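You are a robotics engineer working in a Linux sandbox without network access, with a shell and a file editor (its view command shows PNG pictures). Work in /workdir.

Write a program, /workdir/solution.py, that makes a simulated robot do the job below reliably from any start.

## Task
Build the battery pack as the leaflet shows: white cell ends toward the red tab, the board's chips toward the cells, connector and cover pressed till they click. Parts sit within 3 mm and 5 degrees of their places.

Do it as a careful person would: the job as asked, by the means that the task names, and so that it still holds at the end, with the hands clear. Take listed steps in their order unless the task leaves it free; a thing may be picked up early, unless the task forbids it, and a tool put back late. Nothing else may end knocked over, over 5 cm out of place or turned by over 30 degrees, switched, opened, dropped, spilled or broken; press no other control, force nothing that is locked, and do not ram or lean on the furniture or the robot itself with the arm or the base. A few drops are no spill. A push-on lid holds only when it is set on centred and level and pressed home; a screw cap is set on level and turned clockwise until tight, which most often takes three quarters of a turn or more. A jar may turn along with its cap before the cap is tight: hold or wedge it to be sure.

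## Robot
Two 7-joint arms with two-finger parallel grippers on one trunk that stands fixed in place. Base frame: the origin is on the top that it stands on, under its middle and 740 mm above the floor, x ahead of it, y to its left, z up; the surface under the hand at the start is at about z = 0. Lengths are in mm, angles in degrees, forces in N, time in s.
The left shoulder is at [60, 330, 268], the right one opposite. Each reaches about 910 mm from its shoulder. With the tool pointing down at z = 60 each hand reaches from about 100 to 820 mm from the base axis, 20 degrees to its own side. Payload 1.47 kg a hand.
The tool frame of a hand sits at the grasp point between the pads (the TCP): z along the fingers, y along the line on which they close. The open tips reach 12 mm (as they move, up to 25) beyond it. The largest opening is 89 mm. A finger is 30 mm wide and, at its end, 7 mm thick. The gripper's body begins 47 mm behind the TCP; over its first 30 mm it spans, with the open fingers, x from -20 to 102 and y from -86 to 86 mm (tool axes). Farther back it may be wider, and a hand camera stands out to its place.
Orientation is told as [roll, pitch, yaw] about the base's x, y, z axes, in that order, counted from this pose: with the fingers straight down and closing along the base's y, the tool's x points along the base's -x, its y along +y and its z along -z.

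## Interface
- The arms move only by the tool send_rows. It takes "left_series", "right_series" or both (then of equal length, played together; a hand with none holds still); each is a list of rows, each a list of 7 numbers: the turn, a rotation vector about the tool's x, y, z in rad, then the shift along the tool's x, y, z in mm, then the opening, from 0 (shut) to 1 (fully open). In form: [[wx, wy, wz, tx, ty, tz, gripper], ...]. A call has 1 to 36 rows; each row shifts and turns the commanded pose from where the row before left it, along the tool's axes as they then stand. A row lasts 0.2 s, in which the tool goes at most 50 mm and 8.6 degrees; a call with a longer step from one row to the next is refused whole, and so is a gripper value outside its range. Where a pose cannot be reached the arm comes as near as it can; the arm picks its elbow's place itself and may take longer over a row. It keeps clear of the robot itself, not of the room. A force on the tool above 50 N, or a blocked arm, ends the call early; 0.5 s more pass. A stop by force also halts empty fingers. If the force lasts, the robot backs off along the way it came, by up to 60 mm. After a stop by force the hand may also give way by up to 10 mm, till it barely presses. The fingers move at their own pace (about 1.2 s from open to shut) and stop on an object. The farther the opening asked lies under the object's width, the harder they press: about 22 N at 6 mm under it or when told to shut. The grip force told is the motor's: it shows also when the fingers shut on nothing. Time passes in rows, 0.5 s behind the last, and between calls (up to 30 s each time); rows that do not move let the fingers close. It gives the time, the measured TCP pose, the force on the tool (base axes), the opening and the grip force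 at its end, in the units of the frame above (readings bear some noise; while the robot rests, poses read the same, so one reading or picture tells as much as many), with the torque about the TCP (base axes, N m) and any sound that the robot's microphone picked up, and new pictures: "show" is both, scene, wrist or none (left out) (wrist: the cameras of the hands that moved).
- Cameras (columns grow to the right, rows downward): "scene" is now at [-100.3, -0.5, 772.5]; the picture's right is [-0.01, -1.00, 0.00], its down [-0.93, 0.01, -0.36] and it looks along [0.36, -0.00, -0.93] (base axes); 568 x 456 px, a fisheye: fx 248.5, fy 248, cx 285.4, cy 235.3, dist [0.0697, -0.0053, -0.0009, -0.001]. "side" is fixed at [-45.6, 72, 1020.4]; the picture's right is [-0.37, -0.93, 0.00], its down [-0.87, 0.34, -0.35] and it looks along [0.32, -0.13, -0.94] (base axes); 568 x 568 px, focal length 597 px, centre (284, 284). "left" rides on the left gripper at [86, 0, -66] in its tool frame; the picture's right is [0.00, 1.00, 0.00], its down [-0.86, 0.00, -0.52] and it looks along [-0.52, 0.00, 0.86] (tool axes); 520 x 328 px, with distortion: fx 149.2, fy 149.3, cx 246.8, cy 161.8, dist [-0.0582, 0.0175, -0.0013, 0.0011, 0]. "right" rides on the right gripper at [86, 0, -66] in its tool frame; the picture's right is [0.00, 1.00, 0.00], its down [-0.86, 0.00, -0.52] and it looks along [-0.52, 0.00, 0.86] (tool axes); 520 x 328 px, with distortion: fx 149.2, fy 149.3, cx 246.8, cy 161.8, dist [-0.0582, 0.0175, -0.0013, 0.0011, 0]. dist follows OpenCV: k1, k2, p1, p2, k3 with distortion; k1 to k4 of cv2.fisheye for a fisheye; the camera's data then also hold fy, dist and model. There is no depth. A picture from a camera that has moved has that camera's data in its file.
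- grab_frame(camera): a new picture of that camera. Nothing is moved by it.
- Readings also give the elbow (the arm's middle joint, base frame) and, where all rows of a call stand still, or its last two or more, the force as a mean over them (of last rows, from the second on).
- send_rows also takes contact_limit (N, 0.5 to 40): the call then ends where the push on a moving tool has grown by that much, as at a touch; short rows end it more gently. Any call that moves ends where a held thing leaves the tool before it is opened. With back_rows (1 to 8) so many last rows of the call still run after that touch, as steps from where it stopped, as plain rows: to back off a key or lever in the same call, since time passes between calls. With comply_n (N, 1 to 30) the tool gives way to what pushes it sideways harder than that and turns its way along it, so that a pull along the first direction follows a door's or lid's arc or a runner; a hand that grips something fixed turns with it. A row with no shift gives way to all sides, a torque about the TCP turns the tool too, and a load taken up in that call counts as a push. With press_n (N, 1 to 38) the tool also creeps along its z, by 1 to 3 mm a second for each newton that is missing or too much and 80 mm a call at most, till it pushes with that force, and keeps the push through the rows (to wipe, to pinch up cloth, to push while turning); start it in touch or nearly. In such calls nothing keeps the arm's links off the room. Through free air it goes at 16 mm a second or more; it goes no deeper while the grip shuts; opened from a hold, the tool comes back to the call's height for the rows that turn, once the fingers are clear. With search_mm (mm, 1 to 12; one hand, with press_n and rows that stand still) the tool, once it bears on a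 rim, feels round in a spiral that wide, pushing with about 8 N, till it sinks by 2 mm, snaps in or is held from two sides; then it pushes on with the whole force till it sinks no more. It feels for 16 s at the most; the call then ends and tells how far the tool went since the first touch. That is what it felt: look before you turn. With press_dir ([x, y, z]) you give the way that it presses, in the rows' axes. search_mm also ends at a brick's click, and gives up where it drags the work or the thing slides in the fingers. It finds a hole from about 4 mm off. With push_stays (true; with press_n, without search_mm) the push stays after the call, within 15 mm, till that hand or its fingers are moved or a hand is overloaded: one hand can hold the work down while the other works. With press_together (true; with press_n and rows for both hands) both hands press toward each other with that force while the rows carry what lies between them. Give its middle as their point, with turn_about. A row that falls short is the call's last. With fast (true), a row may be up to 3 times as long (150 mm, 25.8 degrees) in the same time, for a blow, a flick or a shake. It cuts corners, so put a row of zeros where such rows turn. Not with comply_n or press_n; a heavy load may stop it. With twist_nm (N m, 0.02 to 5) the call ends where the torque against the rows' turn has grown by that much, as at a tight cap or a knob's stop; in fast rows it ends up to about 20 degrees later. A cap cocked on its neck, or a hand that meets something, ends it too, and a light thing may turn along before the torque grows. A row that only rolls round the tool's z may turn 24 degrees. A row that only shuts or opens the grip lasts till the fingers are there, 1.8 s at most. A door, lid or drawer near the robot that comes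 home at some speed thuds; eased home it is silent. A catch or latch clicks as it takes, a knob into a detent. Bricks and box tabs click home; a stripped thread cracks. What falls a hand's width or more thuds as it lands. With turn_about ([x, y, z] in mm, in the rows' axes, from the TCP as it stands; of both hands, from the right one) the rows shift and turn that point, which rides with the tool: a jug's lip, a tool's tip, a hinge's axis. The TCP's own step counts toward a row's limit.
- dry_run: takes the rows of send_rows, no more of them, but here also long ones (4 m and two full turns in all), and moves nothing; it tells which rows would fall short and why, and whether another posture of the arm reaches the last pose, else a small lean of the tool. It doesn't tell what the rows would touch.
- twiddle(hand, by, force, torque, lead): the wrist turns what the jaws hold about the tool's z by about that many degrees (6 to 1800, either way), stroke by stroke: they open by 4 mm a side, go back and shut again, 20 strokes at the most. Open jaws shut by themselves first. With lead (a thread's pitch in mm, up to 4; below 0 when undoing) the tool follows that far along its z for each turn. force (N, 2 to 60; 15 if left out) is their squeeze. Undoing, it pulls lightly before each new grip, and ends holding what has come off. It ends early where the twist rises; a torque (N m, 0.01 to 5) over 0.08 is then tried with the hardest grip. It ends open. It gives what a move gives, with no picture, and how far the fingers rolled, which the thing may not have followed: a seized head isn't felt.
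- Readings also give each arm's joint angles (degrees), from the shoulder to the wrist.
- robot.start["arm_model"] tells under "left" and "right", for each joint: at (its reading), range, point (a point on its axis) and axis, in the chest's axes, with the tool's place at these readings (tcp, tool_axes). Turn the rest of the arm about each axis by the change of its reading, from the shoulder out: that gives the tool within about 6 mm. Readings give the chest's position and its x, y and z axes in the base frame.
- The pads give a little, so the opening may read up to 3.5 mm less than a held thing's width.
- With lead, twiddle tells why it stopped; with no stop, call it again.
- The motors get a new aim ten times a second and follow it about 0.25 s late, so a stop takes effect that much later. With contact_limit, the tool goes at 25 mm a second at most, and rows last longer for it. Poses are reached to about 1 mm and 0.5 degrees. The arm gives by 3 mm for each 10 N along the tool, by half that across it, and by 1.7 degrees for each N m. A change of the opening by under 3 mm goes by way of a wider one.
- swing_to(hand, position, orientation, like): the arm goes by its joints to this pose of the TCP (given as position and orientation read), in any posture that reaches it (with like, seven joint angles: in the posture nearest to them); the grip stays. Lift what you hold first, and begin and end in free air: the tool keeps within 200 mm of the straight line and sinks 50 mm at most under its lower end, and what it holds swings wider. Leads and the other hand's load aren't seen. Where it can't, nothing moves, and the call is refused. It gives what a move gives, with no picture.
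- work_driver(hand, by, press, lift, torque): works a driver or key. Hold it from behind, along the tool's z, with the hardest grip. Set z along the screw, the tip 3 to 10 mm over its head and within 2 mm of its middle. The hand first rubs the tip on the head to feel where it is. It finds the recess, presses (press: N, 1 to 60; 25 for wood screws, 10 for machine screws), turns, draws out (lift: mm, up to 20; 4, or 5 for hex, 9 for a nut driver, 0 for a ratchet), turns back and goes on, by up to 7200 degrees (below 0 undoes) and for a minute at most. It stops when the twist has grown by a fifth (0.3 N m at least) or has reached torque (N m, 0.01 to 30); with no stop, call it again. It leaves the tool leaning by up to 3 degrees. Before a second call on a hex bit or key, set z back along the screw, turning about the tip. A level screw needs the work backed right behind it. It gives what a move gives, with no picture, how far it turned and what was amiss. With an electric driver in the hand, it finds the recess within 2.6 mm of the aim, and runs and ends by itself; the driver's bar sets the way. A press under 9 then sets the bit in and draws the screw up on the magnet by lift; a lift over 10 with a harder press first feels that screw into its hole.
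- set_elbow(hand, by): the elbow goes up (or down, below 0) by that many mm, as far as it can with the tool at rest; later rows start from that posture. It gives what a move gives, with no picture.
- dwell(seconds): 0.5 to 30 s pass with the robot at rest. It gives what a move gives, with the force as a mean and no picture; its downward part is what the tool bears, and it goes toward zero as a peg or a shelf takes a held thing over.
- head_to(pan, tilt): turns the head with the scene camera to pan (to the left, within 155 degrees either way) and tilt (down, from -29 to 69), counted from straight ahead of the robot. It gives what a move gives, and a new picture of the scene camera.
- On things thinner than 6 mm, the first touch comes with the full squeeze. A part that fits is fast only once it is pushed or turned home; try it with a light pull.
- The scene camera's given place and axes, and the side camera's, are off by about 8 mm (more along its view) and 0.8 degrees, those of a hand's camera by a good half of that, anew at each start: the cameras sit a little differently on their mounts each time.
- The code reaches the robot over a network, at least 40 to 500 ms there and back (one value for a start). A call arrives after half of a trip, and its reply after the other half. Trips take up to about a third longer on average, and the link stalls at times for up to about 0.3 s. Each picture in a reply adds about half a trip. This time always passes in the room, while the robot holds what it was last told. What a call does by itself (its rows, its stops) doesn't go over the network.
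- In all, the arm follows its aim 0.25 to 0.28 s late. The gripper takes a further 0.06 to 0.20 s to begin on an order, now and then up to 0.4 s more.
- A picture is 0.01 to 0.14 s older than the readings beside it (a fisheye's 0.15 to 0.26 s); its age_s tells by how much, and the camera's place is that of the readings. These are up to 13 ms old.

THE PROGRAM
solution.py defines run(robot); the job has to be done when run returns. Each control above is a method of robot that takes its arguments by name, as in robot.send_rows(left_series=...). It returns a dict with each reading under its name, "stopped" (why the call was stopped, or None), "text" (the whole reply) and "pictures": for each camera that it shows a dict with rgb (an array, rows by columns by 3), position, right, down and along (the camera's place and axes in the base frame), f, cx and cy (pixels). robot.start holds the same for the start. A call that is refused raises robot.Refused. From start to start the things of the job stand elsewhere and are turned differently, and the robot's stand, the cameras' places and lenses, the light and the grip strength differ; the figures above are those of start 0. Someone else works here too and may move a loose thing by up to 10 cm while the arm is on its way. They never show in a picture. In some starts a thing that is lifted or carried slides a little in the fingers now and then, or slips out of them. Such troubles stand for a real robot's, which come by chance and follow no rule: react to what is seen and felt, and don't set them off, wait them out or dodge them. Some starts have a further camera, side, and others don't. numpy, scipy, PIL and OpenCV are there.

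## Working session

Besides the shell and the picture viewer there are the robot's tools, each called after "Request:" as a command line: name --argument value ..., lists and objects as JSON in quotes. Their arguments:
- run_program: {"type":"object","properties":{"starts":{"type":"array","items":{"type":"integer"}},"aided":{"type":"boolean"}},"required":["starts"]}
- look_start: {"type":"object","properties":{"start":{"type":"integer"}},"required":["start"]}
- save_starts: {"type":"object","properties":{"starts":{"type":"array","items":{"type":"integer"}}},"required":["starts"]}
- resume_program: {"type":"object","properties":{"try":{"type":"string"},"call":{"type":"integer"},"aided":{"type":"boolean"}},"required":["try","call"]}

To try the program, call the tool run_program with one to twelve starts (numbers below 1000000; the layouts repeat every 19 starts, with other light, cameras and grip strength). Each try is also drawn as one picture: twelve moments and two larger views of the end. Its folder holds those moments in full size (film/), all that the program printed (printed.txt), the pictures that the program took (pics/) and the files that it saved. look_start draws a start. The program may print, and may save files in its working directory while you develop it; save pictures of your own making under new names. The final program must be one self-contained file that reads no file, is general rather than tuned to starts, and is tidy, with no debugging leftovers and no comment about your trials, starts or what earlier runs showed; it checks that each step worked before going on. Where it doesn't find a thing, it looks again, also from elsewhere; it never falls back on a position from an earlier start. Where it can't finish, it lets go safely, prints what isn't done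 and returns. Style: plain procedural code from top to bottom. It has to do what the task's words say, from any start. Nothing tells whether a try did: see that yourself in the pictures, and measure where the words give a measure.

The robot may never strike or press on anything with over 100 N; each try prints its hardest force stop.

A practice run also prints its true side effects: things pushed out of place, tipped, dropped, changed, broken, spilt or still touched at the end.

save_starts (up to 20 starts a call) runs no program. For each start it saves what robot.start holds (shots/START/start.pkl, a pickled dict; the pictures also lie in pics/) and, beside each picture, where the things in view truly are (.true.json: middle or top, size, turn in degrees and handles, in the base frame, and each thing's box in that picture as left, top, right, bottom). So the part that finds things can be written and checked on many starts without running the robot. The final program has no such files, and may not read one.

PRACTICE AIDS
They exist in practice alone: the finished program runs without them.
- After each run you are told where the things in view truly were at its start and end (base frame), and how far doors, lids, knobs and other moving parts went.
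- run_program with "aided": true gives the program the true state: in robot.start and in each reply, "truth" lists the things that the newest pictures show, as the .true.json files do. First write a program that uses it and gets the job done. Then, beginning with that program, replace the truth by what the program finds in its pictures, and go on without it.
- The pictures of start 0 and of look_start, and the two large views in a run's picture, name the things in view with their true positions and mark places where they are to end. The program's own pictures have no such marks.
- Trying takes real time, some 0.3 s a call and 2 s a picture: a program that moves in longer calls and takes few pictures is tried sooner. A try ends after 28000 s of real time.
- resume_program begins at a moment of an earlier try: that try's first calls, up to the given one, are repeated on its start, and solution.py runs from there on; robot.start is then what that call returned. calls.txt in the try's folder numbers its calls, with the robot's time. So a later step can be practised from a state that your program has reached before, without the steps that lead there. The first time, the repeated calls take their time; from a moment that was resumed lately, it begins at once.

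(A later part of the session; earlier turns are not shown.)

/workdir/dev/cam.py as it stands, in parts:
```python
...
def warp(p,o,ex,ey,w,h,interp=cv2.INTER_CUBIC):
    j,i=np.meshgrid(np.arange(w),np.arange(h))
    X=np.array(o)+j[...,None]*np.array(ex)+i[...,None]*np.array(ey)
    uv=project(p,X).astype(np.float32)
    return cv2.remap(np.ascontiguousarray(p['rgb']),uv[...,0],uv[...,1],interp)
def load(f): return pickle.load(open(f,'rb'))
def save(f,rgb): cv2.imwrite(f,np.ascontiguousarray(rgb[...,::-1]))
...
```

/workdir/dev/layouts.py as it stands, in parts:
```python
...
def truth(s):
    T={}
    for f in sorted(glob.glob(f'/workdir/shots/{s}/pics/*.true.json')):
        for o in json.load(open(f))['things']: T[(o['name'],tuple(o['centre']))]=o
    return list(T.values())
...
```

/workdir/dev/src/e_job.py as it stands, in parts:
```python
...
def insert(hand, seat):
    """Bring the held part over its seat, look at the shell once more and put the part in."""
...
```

```bash
cd /workdir/dev; cat cam.py; echo ------; cat ba0.py; echo ------; cat mock.py; echo -----; cat layouts.py; echo ----; cat lg.py; cat mont.py; ls /workdir/runs | head -80; ls /workdir/runs/012_start24 | head -100 | tr '\n' ' '
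```

```text
import numpy as np, cv2, pickle, json
def Kof(p): return np.array([[p['f'],0,p['cx']],[0,p.get('fy',p['f']),p['cy']],[0,0,1.]])
def axes(p): return np.array([p['right'],p['down'],p['along']],float)
def project(p,X):
    X=np.asarray(X,float); sh=X.shape[:-1]
    c=(X.reshape(-1,3)-np.array(p['position']))@axes(p).T
    z=np.maximum(c[:,2],1e-6); x=c[:,0]/z; y=c[:,1]/z
    m=p.get('model')
    if m=='fisheye':
        r=np.hypot(c[:,0],c[:,1])+1e-12; th=np.arctan2(r,c[:,2]); k=p['dist']; t2=th*th
        d=th*(1+t2*(k[0]+t2*(k[1]+t2*(k[2]+t2*k[3])))); x=c[:,0]/r*d; y=c[:,1]/r*d
    elif m=='radial':
        k1,k2,p1,p2,k3=p['dist']; r2=x*x+y*y; f=1+r2*(k1+r2*(k2+r2*k3))
        x,y=x*f+2*p1*x*y+p2*(r2+2*x*x),y*f+p1*(r2+2*y*y)+2*p2*x*y
    return np.stack([p['f']*x+p['cx'],p.get('fy',p['f'])*y+p['cy']],-1).reshape(*sh,2)
def rays(p,uv):
    uv=np.asarray(uv,float).reshape(-1,1,2); m=p.get('model')
    if m=='fisheye': n=cv2.fisheye.undistortPoints(uv,Kof(p),np.array(p['dist'],float))
    else: n=cv2.undistortPointsIter(uv,Kof(p),np.array(p.get('dist',[0,0,0,0,0]),float),None,None,(3,30,1e-9))
    n=n.reshape(-1,2); return np.c_[n,np.ones(len(n))]@axes(p)
def onz(p,uv,z):
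    d=rays(p,uv); o=np.array(p['position']); return o+d*((z-o[2])/d[:,2:3])
def warp(p,o,ex,ey,w,h,interp=cv2.INTER_CUBIC):
    j,i=np.meshgrid(np.arange(w),np.arange(h))
    X=np.array(o)+j[...,None]*np.array(ex)+i[...,None]*np.array(ey)
    uv=project(p,X).astype(np.float32)
    return cv2.remap(np.ascontiguousarray(p['rgb']),uv[...,0],uv[...,1],interp)
def load(f): return pickle.load(open(f,'rb'))
def save(f,rgb): cv2.imwrite(f,np.ascontiguousarray(rgb[...,::-1]))
def loadpng(f):
    p=json.load(open(f[:-4]+'.json')); p['rgb']=cv2.imread(f)[...,::-1].copy(); return p
------
from cam import *
from lib0 import rot, Rot
from scipy.optimize import least_squares
from scipy.ndimage import map_coordinates
import itertools
np.set_printoptions(linewidth=200,precision=2,suppress=True)
def calib(p,c):
    q=dict(p); A=axes(p)
    u,_,vt=np.linalg.svd(A); A=u@vt
    q['position']=p['position']+A.T@c[:3]
    A=Rot.from_rotvec(np.radians(c[3:6])).as_matrix()@A
    q['right'],q['down'],q['along']=A
    q['f']=p['f']+c[6]; q['fy']=p['fy']+c[6]; q['cx']=p['cx']+c[7]; q['cy']=p['cy']+c[8]
    d=np.array(p['dist'],float); d[0]+=c[9]/100; q['dist']=d
    return q
def frompose(d,h='right'):
    p=dict(d['pic']); r=d['read']; R=rot(*r[h+'_orientation']); t=np.array(r[h+'_position'])
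    s,c=0.5177,0.8556
    p['position']=t+R@[86.5,0,-66.6]; p['right']=R@[0,1,0]; p['down']=R@[-c,0,-s]; p['along']=R@[-s,0,c]; return p
def Rz(a): return Rot.from_euler('z',a,degrees=True).as_matrix()
def outline(lo,hi,eye,step=2,top_only=False):
    """unit-box coords of silhouette points, tangent, outward dir"""
    U=[];T=[];O=[]
    lo=np.array(lo,float);hi=np.array(hi,float)
    for a in range(3):
        b,c=[i for i in range(3) if i!=a]
        for sb,sc in itertools.product((0,1),(0,1)):
            fb=eye[b]>hi[b] if sb else eye[b]<lo[b]
            fc=eye[c]>hi[c] if sc else eye[c]<lo[c]
            if top_only:
                if not(c==2 and sc==1): continue
            elif fb==fc: continue
            n=int((hi[a]-lo[a]-3)/step)
            if n<1: continue
            u=np.zeros((n,3)); u[:,a]=(1.5+(np.arange(n)+.5)*(hi[a]-lo[a]-3)/n)/(hi[a]-lo[a]); u[:,b]=sb;u[:,c]=sc
            t=np.zeros((n,3)); t[:,a]=1
            o=np.zeros((n,3)); 
            if top_only: o[:,b]=2*sb-1
            elif fb: o[:,b]=2*sb-1
            else: o[:,c]=2*sc-1
            U.append(u);T.append(t);O.append(o)
    return np.vstack(U),np.vstack(T),np.vstack(O)
def hits(eye,P,lo,hi):
    d=P-eye; d=np.where(abs(d)<1e-9,1e-9,d)
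    a=(np.array(lo)-eye)/d; b=(np.array(hi)-eye)/d
    return np.minimum(a,b).max(1)<np.maximum(a,b).min(1)
def search(img,uv,n,reach,sign):
    s=np.arange(-reach-2,reach+2.01,0.25)
    X=uv[:,None]+s[None,:,None]*n[:,None]
    pr=map_coordinates(img,[X[...,1],X[...,0]],order=3,mode='nearest')
    g=sign*(pr[:,6:]-pr[:,:-6]); s=s[3:-3]
    k=np.argmax(g[:,1:-1],1)+1; i=np.arange(len(uv))
    a,b,c=g[i,k-1],g[i,k],g[i,k+1]
    off=s[k]+0.25*np.clip(0.5*(a-c)/np.minimum(a-2*b+c,-1e-6),-1,1)
    return off,b
def fingermask(uv):
    return (uv[:,1]>178)&((abs(uv[:,0]-254)>45)|(uv[:,1]>260))
def solve(pics,boxes,geo0,pose0,free_c,free_g,chan,sign,top_only=False,c0=None,reaches=(12,6,3,2,2),bottom=False,draw=None,minc=15,use=None):
    c=np.zeros(11) if c0 is None else np.array(c0,float); geo=np.array(geo0,float); pose=np.array(pose0,float)
    for it,reach in enumerate(reaches):
        obs=[]
        for p in pics:
            q=calib(p,c); R=Rz(pose[2]); t=np.array([pose[0],pose[1],0]); eye=R.T@(q['position']-t)
            img=chan(p['rgb'].astype(float)); B=boxes(geo); o=[]
            for bi,(lo,hi) in enumerate(B):
                if use is not None and bi not in use: continue
                U,T,O=outline(lo,hi,eye,top_only=top_only); P=np.array(lo)+U*(np.array(hi)-lo)
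                ok=np.ones(len(P),bool)
                for bj,(l2,h2) in enumerate(B):
                    if bj!=bi: ok&=~hits(eye,P,np.array(l2)-2,np.array(h2)+[2,2,1])
                if not bottom: ok&=U[:,2]>0
                uv=project(q,P@R.T+t); tt=project(q,(P+T*.1)@R.T+t)-uv; n=np.c_[tt[:,1],-tt[:,0]]; n/=np.linalg.norm(n,axis=1)[:,None]+1e-12
                n*=np.sign(np.sum(n*(project(q,(P+O*.1)@R.T+t)-uv),1))[:,None]
                cc=(P@R.T+t-q['position'])@axes(q).T
                ok&=(uv[:,0]>5)&(uv[:,0]<515)&(uv[:,1]>4)&~fingermask(uv)&(cc[:,2]>0.45*np.linalg.norm(cc,axis=1))
                U,uv,n=U[ok],uv[ok],n[ok]
                if not len(U): continue
                off,s=search(img,uv,n,reach,sign); ok=s>minc
                o.append((bi,U[ok],(uv+n*off[:,None])[ok],n[ok]))
            obs.append(o)
        fg=free_g if it>=2 else []; fc=free_c if it>=2 else [i for i in free_c if i<3]
        def unpack(x):
            c2=c.copy();g2=geo.copy(); c2[fc]=x[3:3+len(fc)]; g2[fg]=x[3+len(fc):]; return x[:3],c2,g2
        def res(x,split=False):
            ps,c2,g2=unpack(x); B=boxes(g2); R=Rz(ps[2]); t=np.array([ps[0],ps[1],0]); out=[]
            for p,o in zip(pics,obs):
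                q=calib(p,c2)
                out.append(np.concatenate([[]]+[np.sum((project(q,(np.array(B[bi][0])+U*(np.array(B[bi][1])-B[bi][0]))@R.T+t)-uv)*n,1)+c2[10] for bi,U,uv,n in o]))
            return out if split else np.concatenate(out)
        r=least_squares(res,np.r_[pose,c[fc],geo[fg]],loss='cauchy',f_scale=max(0.25,reach/8))
        pose,c,geo=unpack(r.x); rs=res(r.x,True)
    print('pose',pose,'c',c,'geo',geo); print('  mad',np.array([np.median(abs(v)) for v in rs]),'all %.3f'%np.median(abs(np.concatenate(rs))),len(np.concatenate(rs)))
    if draw:
        ims=[]
        for p,o,r in zip(pics,obs,rs):
            im=cv2.resize(np.ascontiguousarray(p['rgb']),None,fx=1.6,fy=1.6)
            if o:
              uv=np.vstack([a[2] for a in o]); n=np.vstack([a[3] for a in o])
              for a,b,e in zip(uv,n,r): cv2.line(im,tuple(((a+.5)*1.6).astype(int)),tuple(((a+.5-b*e*20)*1.6).astype(int)),(255,255,0) if e<0 else (255,0,0),1)
            ims.append(im[:400])
        if len(ims)%2: ims.append(ims[0]*0)
        save(draw,np.vstack([np.hstack(ims[k:k+2]) for k in range(0,len(ims),2)]))
    return pose,c,geo
def shell(g):
    L,W,H,u0,u1,v1,h=g
    return [([-L/2,-W/2,0],[L/2,W/2,H]),([u0,W/2,0],[u1,v1,h]),([L/2,-16,0],[L/2+18,16,2])]
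if __name__=='__main__':
    D=[load(f'../runs/003_start9/S{k}.pkl') for k in range(9)]
    g0=[234,51,12,45,88,48,8]
    for name,pics in (('cam',[d['pic'] for d in D]),('tcp',[frompose(d) for d in D])):
        print(name)
        a=solve(pics,shell,g0,[325,43,-90.5],[0,1,2,3,4,5],[0,1,3,4,5,6],lambda i:i[...,2],1,use=[0,1],draw='../tmp/a.png' if name=='cam' else None)
        a=solve(pics,shell,a[2],a[0],[0,1,2,3,4,5,10],[0,1,3,4,5,6],lambda i:i[...,2],1,c0=a[1],reaches=(2,2,2,2),use=[0,1])
        a=solve(pics,shell,a[2],a[0],list(range(11)),[0,1,3,4,5,6],lambda i:i[...,2],1,c0=a[1],reaches=(2,2,2,2),use=[0,1])
------
import sys,os,copy,pickle,time
sys.path.insert(0,'/workdir/dev')
from layouts import truth
os.makedirs('/workdir/tmp/mock',exist_ok=True); 
def go(s):
    os.makedirs(f'/workdir/tmp/mock/{s}',exist_ok=True); os.chdir(f'/workdir/tmp/mock/{s}')
    G={}; exec(compile(open('/workdir/solution.py').read(),'solution.py','exec'),G); G['keep']=lambda *a:None
    np=G['np']; Rotation=G['Rotation']
    class R:
        class Refused(Exception): pass
        def __init__(s_):
            st=pickle.load(open(f'/workdir/shots/{s}/start.pkl','rb')); s_.q={h:np.array(st[h+'_joint angles']) for h in('left','right')}
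            s_.T=copy.deepcopy(truth(s)); s_.w={'left':88.7,'right':88.7}; s_.held={}; s_.t=0; s_.start=s_.reply()
        def pose(s_,h): return G['links'](h,s_.q[h])[0,3]
        def reply(s_):
            r={'t':s_.t,'stopped':None,'pictures':{},'heard':'snap'}
            for h in s_.q:
                P=s_.pose(h); r[h+'_position']=P[:3,3]; r[h+'_orientation']=Rotation.from_matrix((P@G['DOWN'])[:3,:3]).as_euler('xyz',degrees=True); r[h+'_joint angles']=s_.q[h]; r[h+'_width']=s_.w[h]; r[h+'_wrist_force']=0
                if h in s_.held:
                    o,L=s_.held[h]; W=P@L; o['centre']=list(W[:3,3]); o['yaw']=G['heading'](W[:3,0])
            r['truth']=s_.T; return r
        def grab_frame(s_,camera): return s_.reply()
        def swing_to(s_,hand,position,orientation,like):
            s_.t+=np.abs(s_.q[hand]-like).max()/50+.7; s_.q[hand]=np.array(like); return s_.reply()
        def send_rows(s_,**k):
            for h in s_.q:
                P=s_.pose(h)
                for row in k.get(h+'_series',[]):
                    P=P@G['twist'](np.degrees(row[:3]),row[3:6]); q=G['nearest_posture'](h,P,s_.q[h]); s_.t+=.2
                    if q is not None: s_.q[h]=q
                    if row[6]==0 and h not in s_.held:
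                        o=min((o for o in s_.T if 'holder' not in o['name']),key=lambda o:np.linalg.norm(o['centre'][:2]-P[:2,3])); L=np.linalg.inv(P)@G['level'](*o['centre'],o['yaw']); s_.held[h]=o,L; s_.w[h]=abs(L[1,:3])@o['size']
                    elif row[6]>0:
                        s_.reply()
                        if h in s_.held and 'cell' in s_.held[h][0]['name'] and s_.held[h][0]['centre'][2]>20: s_.held[h][0]['centre'][2]=12
                        s_.held.pop(h,None); s_.w[h]=row[6]*89
            s_.t+=.7; return s_.reply()
    t=time.time(); r=R(); G['run'](r); print(s,'cpu %.0f robot %.0f'%(time.time()-t,r.t)); os.system("grep -E 'FAIL|SETB|fetch|shell|now|calib|None' log.txt | cut -c1-150| head -12")
for s in sys.argv[1:]: go(int(s))
-----
import json,glob,numpy as np,cv2,pickle
def truth(s):
    T={}
    for f in sorted(glob.glob(f'/workdir/shots/{s}/pics/*.true.json')):
        for o in json.load(open(f))['things']: T[(o['name'],tuple(o['centre']))]=o
    return list(T.values())
if __name__=='__main__':
    ims=[]
    for s in range(19):
        im=np.full((250,400,3),255,np.uint8); k=0.3
        P=lambda x,y:(int(200-y*k),int(235-x*k))
        for o in truth(s):
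            c=np.array(o['centre'][:2]); a=np.radians(o['yaw']); u=np.array([np.cos(a),np.sin(a)]); v=np.array([-u[1],u[0]]); L,W=o['size'][:2]
            col={'battery shell':(0,0,0),'battery cell':(0,160,0),'battery cover':(200,0,0),'connector block':(0,0,255),'leaflet':(150,150,150)}.get(o['name'],(0,140,200))
            cv2.polylines(im,[np.array([P(*(c+i*L/2*u+j*W/2*v)) for i,j in((1,1),(1,-1),(-1,-1),(-1,1))])],True,col,1)
            if o['name'] in('battery shell','battery cell','battery cover'): cv2.circle(im,P(*(c+L/2*u)),2,(0,0,255),-1)
        for x,y,r in((0,0,50),(60,330,62),(60,-330,62)): cv2.circle(im,P(x,y),int(r*k),(100,100,100),1)
        for y in (330,-330): cv2.circle(im,P(60,y),int(241*k),(220,220,220),1)
        cv2.putText(im,str(s),(5,20),0,.7,(0,0,0),2); cv2.rectangle(im,(0,0),(399,249),(0,0,0)); ims.append(im)
        print(s,len(truth(s)),sorted(set(o['name'] for o in truth(s))-{'battery shell','battery cell','battery cover','connector block','leaflet','contact plate','protection board','slotted plate holder'}))
    ims.append(ims[0]*0)
    cv2.imwrite('../tmp/a.png',np.vstack([np.hstack(ims[i:i+4]) for i in range(0,20,4)]))
----
import sys,re,glob
pat=sys.argv[2]; n=int(sys.argv[3]) if len(sys.argv)>3 else 6; w=int(sys.argv[4]) if len(sys.argv)>4 else 170
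for f in sorted(glob.glob(f'/workdir/runs/{sys.argv[1]}*/log.txt'),key=lambda f:int(re.search(r'start(\d+)',f)[1])):
    s=re.search(r'start(\d+)',f)[1]; seen=set(); k=0
    for l in open(f):
        if not re.search(pat,l): continue
        l=re.sub(r'\[[^\]]*\]',lambda m:re.sub(r'-?\d+\.\d*',lambda v:'%.0f'%float(v[0]),m[0]) if m[0].count('.')>4 else m[0],l)
        l=re.sub(r'(\.\d)\d+',r'\1',re.sub(r' +',' ',l)).strip().replace('[ ','[').replace(' ]',']'); key=l.split(' ',1)[1][:48]
        if key in seen: continue
        seen.add(key); k+=1
        if k<=n: print(f'{s}(L{int(s)%19})',l[:w])
import sys
from cam import *
d=sys.argv[1]; names=sys.argv[2].split(','); box=[int(v) for v in sys.argv[3].split(',')] if len(sys.argv)>3 else [0,0,520,328]; s=float(sys.argv[4]) if len(sys.argv)>4 else 1.5; nc=int(sys.argv[5]) if len(sys.argv)>5 else 2
ims=[]
for n in names:
    i=load(f'{d}/{n}.pkl')['pic']['rgb'][box[1]:box[3],box[0]:box[2]]
    i=cv2.resize(np.ascontiguousarray(i),None,fx=s,fy=s,interpolation=cv2.INTER_CUBIC); cv2.putText(i,n,(5,20),0,.7,(255,255,0),2); ims.append(i)
while len(ims)%nc: ims.append(ims[0]*0)
save('../tmp/a.png',np.vstack([np.hstack(ims[k:k+nc]) for k in range(0,len(ims),nc)]))
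002_start9
003_start9
004_start9
005_start9
006_start9
007_start9
008_start9
009_start28
010_start28
011_start104
011_start123
011_start142
011_start161
011_start47
011_start66
011_start85
011_start9
012_start19
012_start20
012_start24
012_start26
012_start29
012_start30
012_start31
012_start32
012_start33
012_start34
012_start36
012_start37
013_start27
013_start46
013_start65
001_scene.pkl 002_view.pkl 003_view.pkl 004_view.pkl 005_view.pkl 006_cal.pkl 007_cal.pkl 008_cal.pkl 009_cal.pkl 010_cal.pkl 011_cal.pkl 012_cal.pkl 013_cal.pkl 014_view.pkl 015_view.pkl 016_view.pkl 017_view.pkl 018_cal.pkl 019_cal.pkl 020_cal.pkl 021_cal.pkl 022_cal.pkl 023_cal.pkl 024_cal.pkl 025_cal.pkl 026_plate.pkl 027_shell.pkl 028_plateS.pkl 029_plate.pkl 030_shell.pkl 031_plateS.pkl 032_plate.pkl 033_shell.pkl 034_plateS.pkl 035_plate.pkl 036_shell.pkl 037_plateS.pkl 038_board.pkl 039_shell.pkl 040_boardS.pkl 041_cell.pkl 042_shell.pkl 043_cellS.pkl 044_cell.pkl 045_shell.pkl 046_cellS.pkl 047_cell.pkl 048_shell.pkl 049_cellS.pkl 050_cell.pkl 051_shell.pkl 052_cellS.pkl 053_connector.pkl 054_connector.pkl 055_cover.pkl 056_shell.pkl 057_coverS.pkl 058_scene.pkl calls.txt film film.png log.txt pics printed.txt solution.py 
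```

View /workdir/start0/pics/000_scene.png

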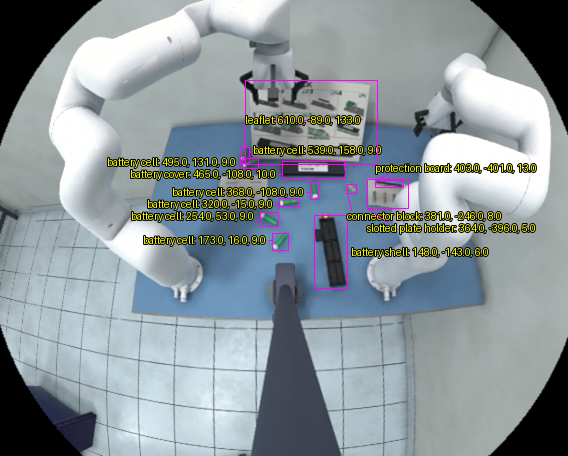

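```bash
cd /workdir/dev; export OMP_NUM_THREADS=1; cat > m2.py <<'E'
import sys,glob
from cam import *
# montage of files: m2.py out scale ncols box files...
s=float(sys.argv[1]); nc=int(sys.argv[2]); box=None if sys.argv[3]=='-' else [int(v) for v in sys.argv[3].split(',')]
ims=[]
for f in sys.argv[4:]:
    i=load(f)['pic']['rgb']
    if box: i=i[box[1]:box[3],box[0]:box[2]]
    i=cv2.resize(np.ascontiguousarray(i),None,fx=s,fy=s,interpolation=cv2.INTER_CUBIC); cv2.putText(i,'/'.join(f.split('/')[-2:])[:-4].replace('start',''),(5,15),0,.5,(255,255,0),1); ims.append(i)
while len(ims)%nc: ims.append(ims[0]*0)
save('../tmp/a.png',np.vstack([np.hstack(ims[k:k+nc]) for k in range(0,len(ims),nc)]))
E
python3 m2.py 1.35 3 100,60,500,340 ../runs/012_start{19,20,24,26,29,30,31,32,33,34,36,37}/001_scene.pkl
```

```text
(no output)
```

View /workdir/tmp/a.png

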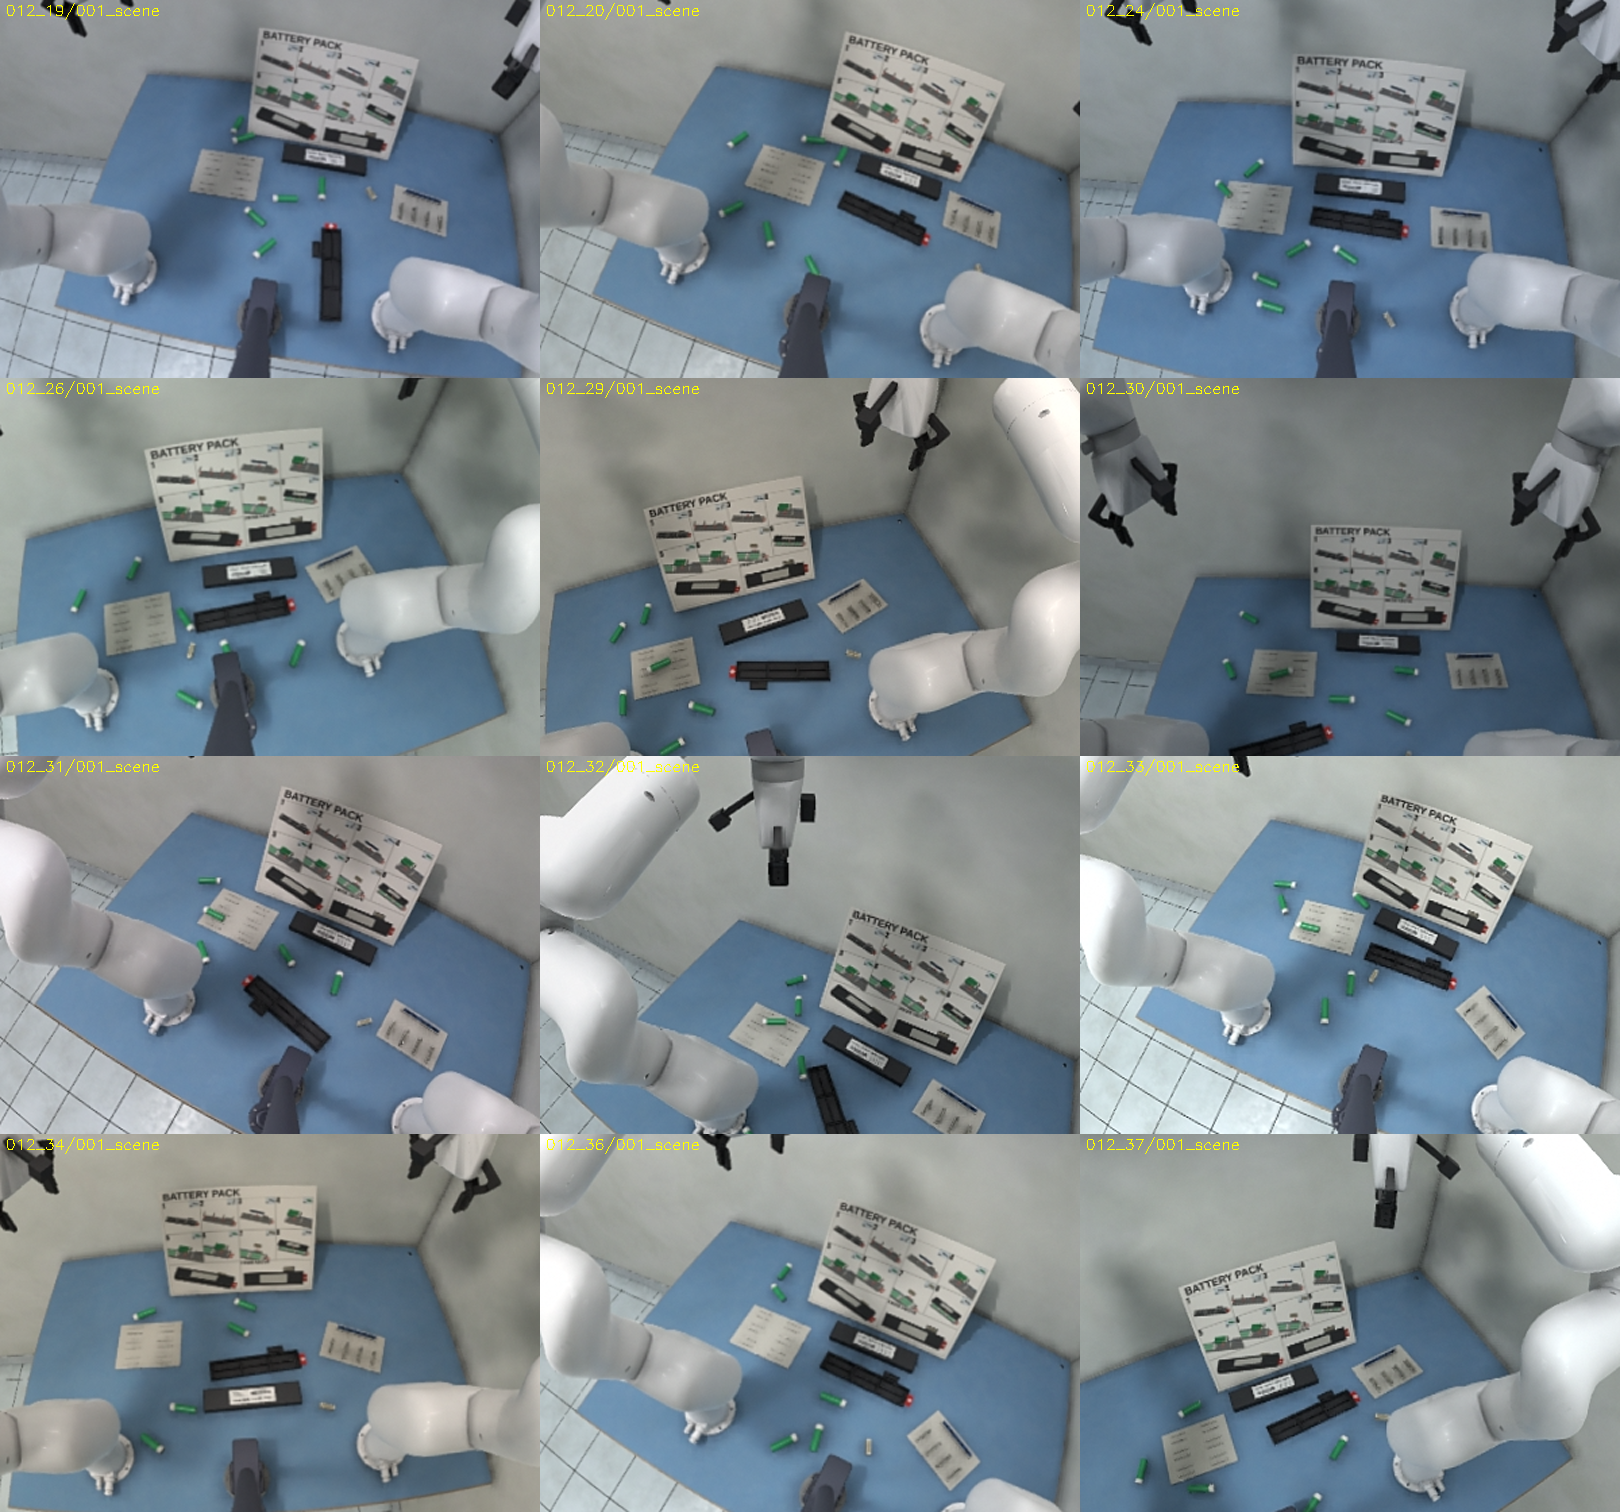

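```bash
cd /workdir/dev; export OMP_NUM_THREADS=1; ls ../runs/012_start33/*.pkl | xargs -n1 basename | tr '\n' ' '; cat ../runs/012_start33/log.txt | head -0; python3 m2.py 1.03 3 - $(ls ../runs/012_start33/*_view.pkl | head -3) $(ls ../runs/012_start33/*_cal.pkl | head -3) $(ls ../runs/012_start33/*_plate.pkl | head -1) $(ls ../runs/012_start33/*_shell.pkl | head -1) $(ls ../runs/012_start33/*_plateS.pkl | tail -1) $(ls ../runs/012_start33/*_board.pkl | head -1) $(ls ../runs/012_start33/*_cell.pkl | head -1) $(ls ../runs/012_start33/*_shell.pkl | tail -4|head -1)  $(ls ../runs/012_start33/*_connector.pkl | head -1) $(ls ../runs/012_start33/*_cover.pkl | head -1) $(ls ../runs/012_start33/*_shell.pkl | tail -1)
```

```text
001_scene.pkl 002_view.pkl 003_view.pkl 004_view.pkl 005_view.pkl 006_cal.pkl 007_cal.pkl 008_cal.pkl 009_cal.pkl 010_cal.pkl 011_cal.pkl 012_cal.pkl 013_cal.pkl 014_view.pkl 015_view.pkl 016_view.pkl 017_view.pkl 018_cal.pkl 019_cal.pkl 020_cal.pkl 021_cal.pkl 022_cal.pkl 023_cal.pkl 024_cal.pkl 025_cal.pkl 026_plate.pkl 027_shell.pkl 028_plateS.pkl 029_plate.pkl 030_shell.pkl 031_plateS.pkl 032_plate.pkl 033_shell.pkl 034_plateS.pkl 035_plate.pkl 036_shell.pkl 037_plateS.pkl 038_board.pkl 039_shell.pkl 040_boardS.pkl 041_cell.pkl 042_shell.pkl 043_cellS.pkl 044_cell.pkl 045_shell.pkl 046_cellS.pkl 047_cell.pkl 048_shell.pkl 049_cellS.pkl 050_cell.pkl 051_shell.pkl 052_cellS.pkl 053_cell.pkl 054_shell.pkl 055_cellS.pkl 056_connector.pkl 057_shell.pkl 058_connectorS.pkl 059_cover.pkl 060_shell.pkl 061_coverS.pkl 062_scene.pkl 
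```

View /workdir/tmp/a.png

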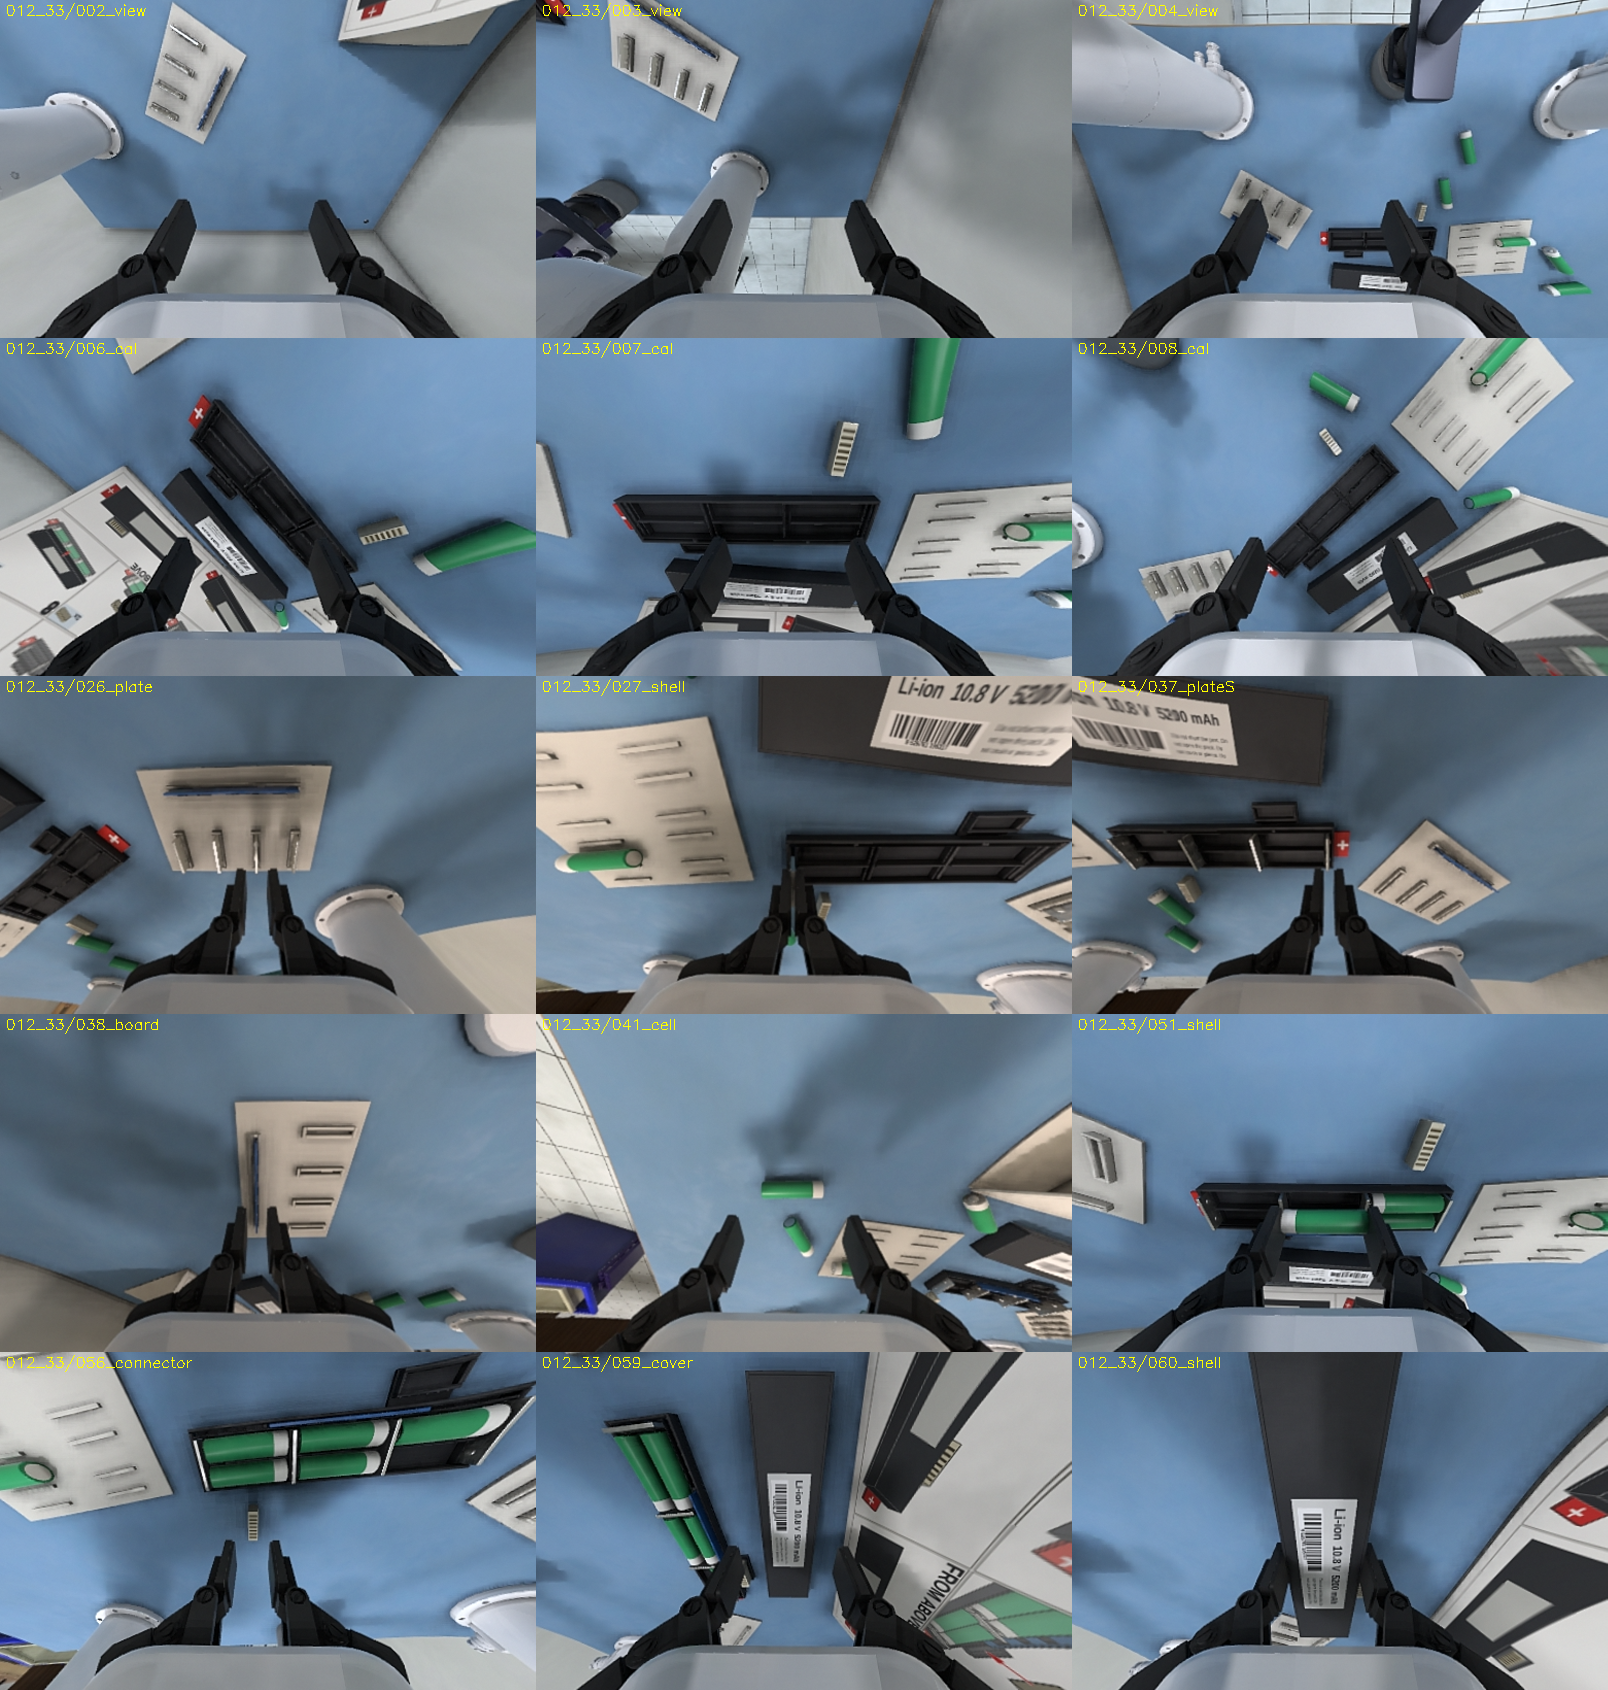

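```bash
cd /workdir/dev; export OMP_NUM_THREADS=1; cat > /tmp/s.py <<'E'
import sys; sys.path.insert(0,'/workdir/dev')
from layouts import *
from cam import *
ims=[]
for s in range(19):
    T=truth(s); L=[o for o in T if o['name']=='leaflet'][0]; st=load(f'/workdir/shots/{s}/start.pkl')
    R=[o for o in T if 'ribbed' in o['name']]; H=[o for o in T if 'slotted' in o['name']]
    print(s,L['centre'],L['yaw'],L['size'],'rack',R and (R[0]['centre'][:2],R[0]['yaw']),'hold',H and (H[0]['centre'][:2],H[0]['yaw']),np.round(st['left_position']),np.round(st['right_position']),list(st['pictures'])[3:])
for s in (19,20,24,26,29,30,31,32,33,34,36,37):
    p=load(f'/workdir/runs/012_start{s}/001_scene.pkl')['pic']
    im=warp(p,(900,850,0),(0,-4.25,0),(-4.25,0,0),400,260)
    for x in range(-200,900,100): cv2.line(im,(0,int((900-x)/4.25)),(8 if x else 20,int((900-x)/4.25)),(255,255,0))
    for y in range(-800,900,100): cv2.line(im,(int((850-y)/4.25),0),(int((850-y)/4.25),8 if y else 20),(255,255,0))
    ims.append(im)
save('/workdir/tmp/a.png',np.vstack([np.hstack(ims[k:k+4]) for k in range(0,12,4)]))
print({k:(v if k!='rgb' else v.shape) for k,v in p.items()})
E
python3 /tmp/s.py
```

```text
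0 [610.0, -89.0, 133.0] -91.0 [420.0, 193.0, 265.0] rack [] hold ([364.0, -396.0], -97.0) [462.  26. 339.] [ 444. -462.  263.] ['side']
1 [579.0, -108.0, 133.0] -90.0 [420.0, 193.0, 265.0] rack [] hold ([380.0, -369.0], -95.0) [463. -16. 288.] [ 384. -420.  321.] ['side']
2 [622.0, -126.0, 133.0] -88.0 [420.0, 193.0, 265.0] rack ([370.0, 152.0], -90.0) hold [] [503. 113. 247.] [ 401. -231.  298.] ['side']
3 [618.0, 30.0, 133.0] -91.0 [420.0, 193.0, 265.0] rack ([370.0, 302.0], -90.0) hold [] [391. 248. 324.] [ 377. -105.  336.] ['side']
4 [629.0, -8.0, 133.0] -90.0 [420.0, 193.0, 265.0] rack ([370.0, 252.0], -90.0) hold [] [342. 190. 337.] [ 446. -122.  272.] ['side']
5 [516.0, -32.0, 133.0] -88.0 [420.0, 193.0, 265.0] rack ([270.0, 252.0], -90.0) hold [] [414. 207. 311.] [ 352. -170.  338.] ['side']
6 [617.0, 15.0, 133.0] -88.0 [420.0, 193.0, 265.0] rack [] hold ([358.0, -282.0], -87.0) [454.  88. 279.] [ 488. -304.  249.] ['side']
7 [468.0, -111.0, 133.0] -92.0 [420.0, 193.0, 265.0] rack [] hold ([252.0, -343.0], -76.0) [356. 162. 341.] [ 438. -150.  237.] ['side']
8 [570.0, -61.0, 133.0] -91.0 [420.0, 193.0, 265.0] rack [] hold ([336.0, -301.0], -109.0) [384.  76. 325.] [ 465. -331.  282.] ['side']Traceback (most recent call last):
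  File "/tmp/s.py", line 6, in <module>
    T=truth(s); L=[o for o in T if o['name']=='leaflet'][0]; st=load(f'/workdir/shots/{s}/start.pkl')
                  ~~~~~~~~~~~~~~~~~~~~~~~~~~~~~~~~~~~~~~^^^
IndexError: list index out of range
```

View /workdir/tmp/a.png

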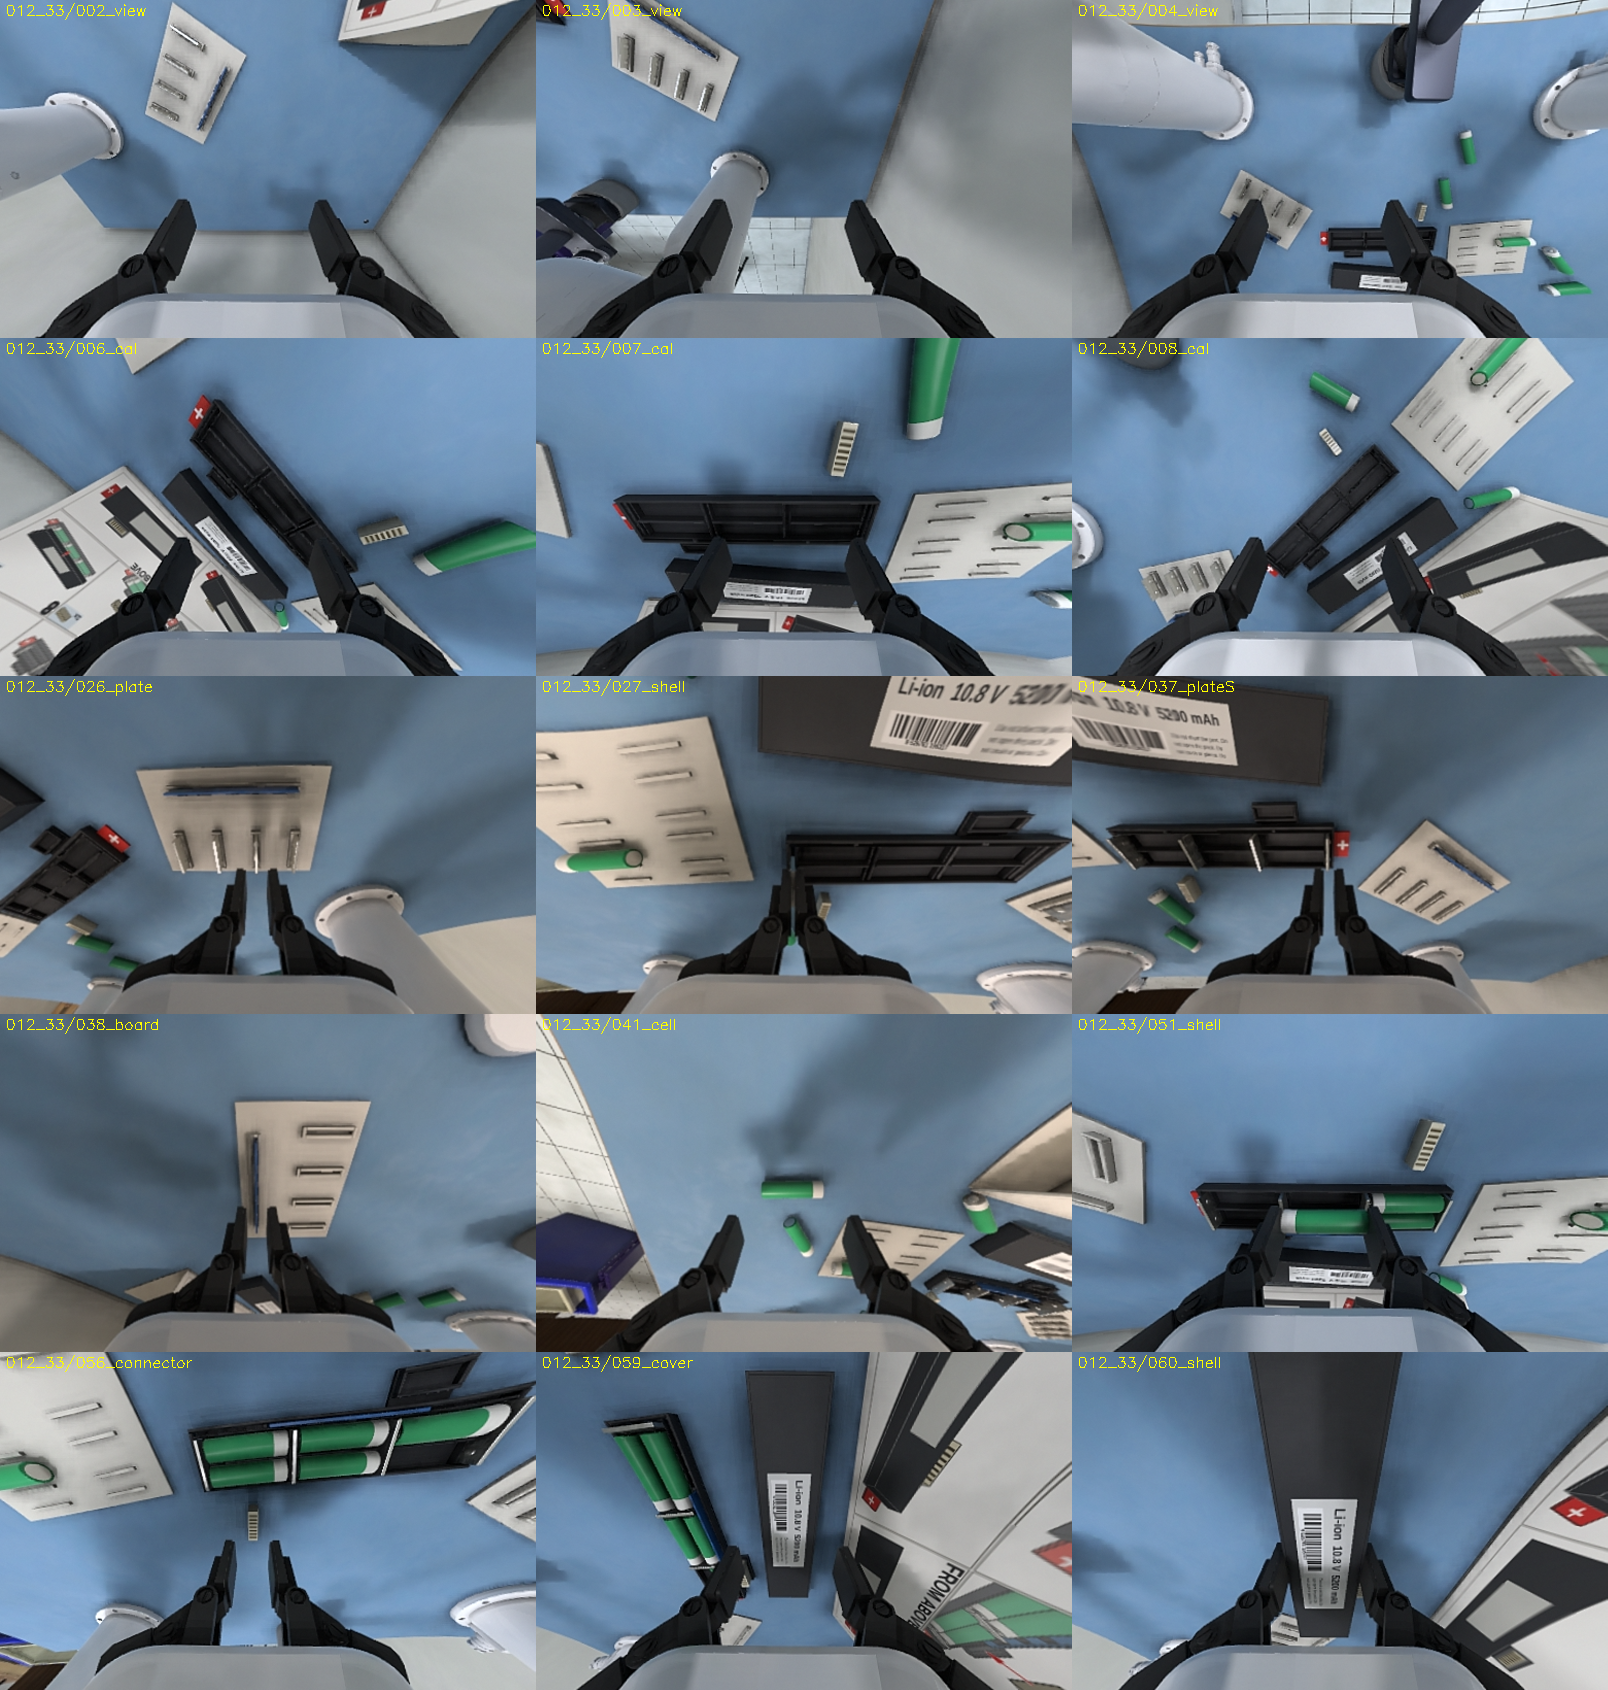

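```bash
cd /workdir/dev; export OMP_NUM_THREADS=1; sed -i "s/for s in range(19):/for s in range(9,19):/; s/L=\[o for o in T if o\['name'\]=='leaflet'\]\[0\]/L=([o for o in T if o['name']=='leaflet']+[dict(centre=0,yaw=0,size=0)])[0]/; s/L\['size'\],//" /tmp/s.py; python3 /tmp/s.py
```

```text
9 0 0 rack ([370.0, 302.0], -90.0) hold ([330.0, -219.0], -73.0) [395. 242. 304.] [ 372. -124.  300.] ['side']
10 0 0 rack ([320.0, 202.0], -90.0) hold ([365.0, -343.0], -73.0) [379.  97. 301.] [ 428. -340.  309.] ['side']
11 [624.0, -123.0, 133.0] -89.0 rack ([370.0, 152.0], -90.0) hold [] [493.  94. 302.] [ 382. -261.  345.] ['side']
12 [566.0, 96.0, 133.0] -87.0 rack ([356.0, 298.0], -91.0) hold [] [410. 215. 269.] [ 433. -163.  299.] ['side']
13 [569.0, 67.0, 133.0] -88.0 rack ([320.0, 352.0], -90.0) hold [] [471. 434. 236.] [386. -66. 314.] ['side']
14 [604.0, 7.0, 133.0] -92.0 rack ([374.0, 241.0], -85.0) hold [] [350. 176. 331.] [ 450. -106.  268.] ['side']
15 [629.0, -8.0, 133.0] -90.0 rack [] hold ([336.0, -306.0], -111.0) [461.  40. 244.] [ 368. -280.  322.] ['side']
16 0 0 rack ([370.0, 252.0], -90.0) hold ([387.0, -247.0], -94.0) [413. 209. 285.] [ 367. -136.  334.] ['side']
17 [565.0, 51.0, 133.0] -90.0 rack ([320.0, 302.0], -90.0) hold [] [385. 256. 292.] [519. -61. 262.] ['side']
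18 [558.0, -149.0, 133.0] -89.0 rack [] hold ([339.0, -397.0], -83.0) [463.  -6. 320.] [ 339. -489.  344.] ['side']
{'position': array([-88.6, -30.4, 788.4]), 'right': array([-0.3909, -0.9204,  0.    ]), 'down': array([-0.7582,  0.3221, -0.5669]), 'along': array([ 0.5218, -0.2216, -0.8238]), 'f': 248.5, 'cx': 285.4, 'cy': 235.3, 'fy': 248.0, 'dist': array([ 0.0697, -0.0053, -0.0009, -0.001 ]), 'model': 'fisheye', 'age_s': 0.221, 'rgb': (456, 568, 3)}
```

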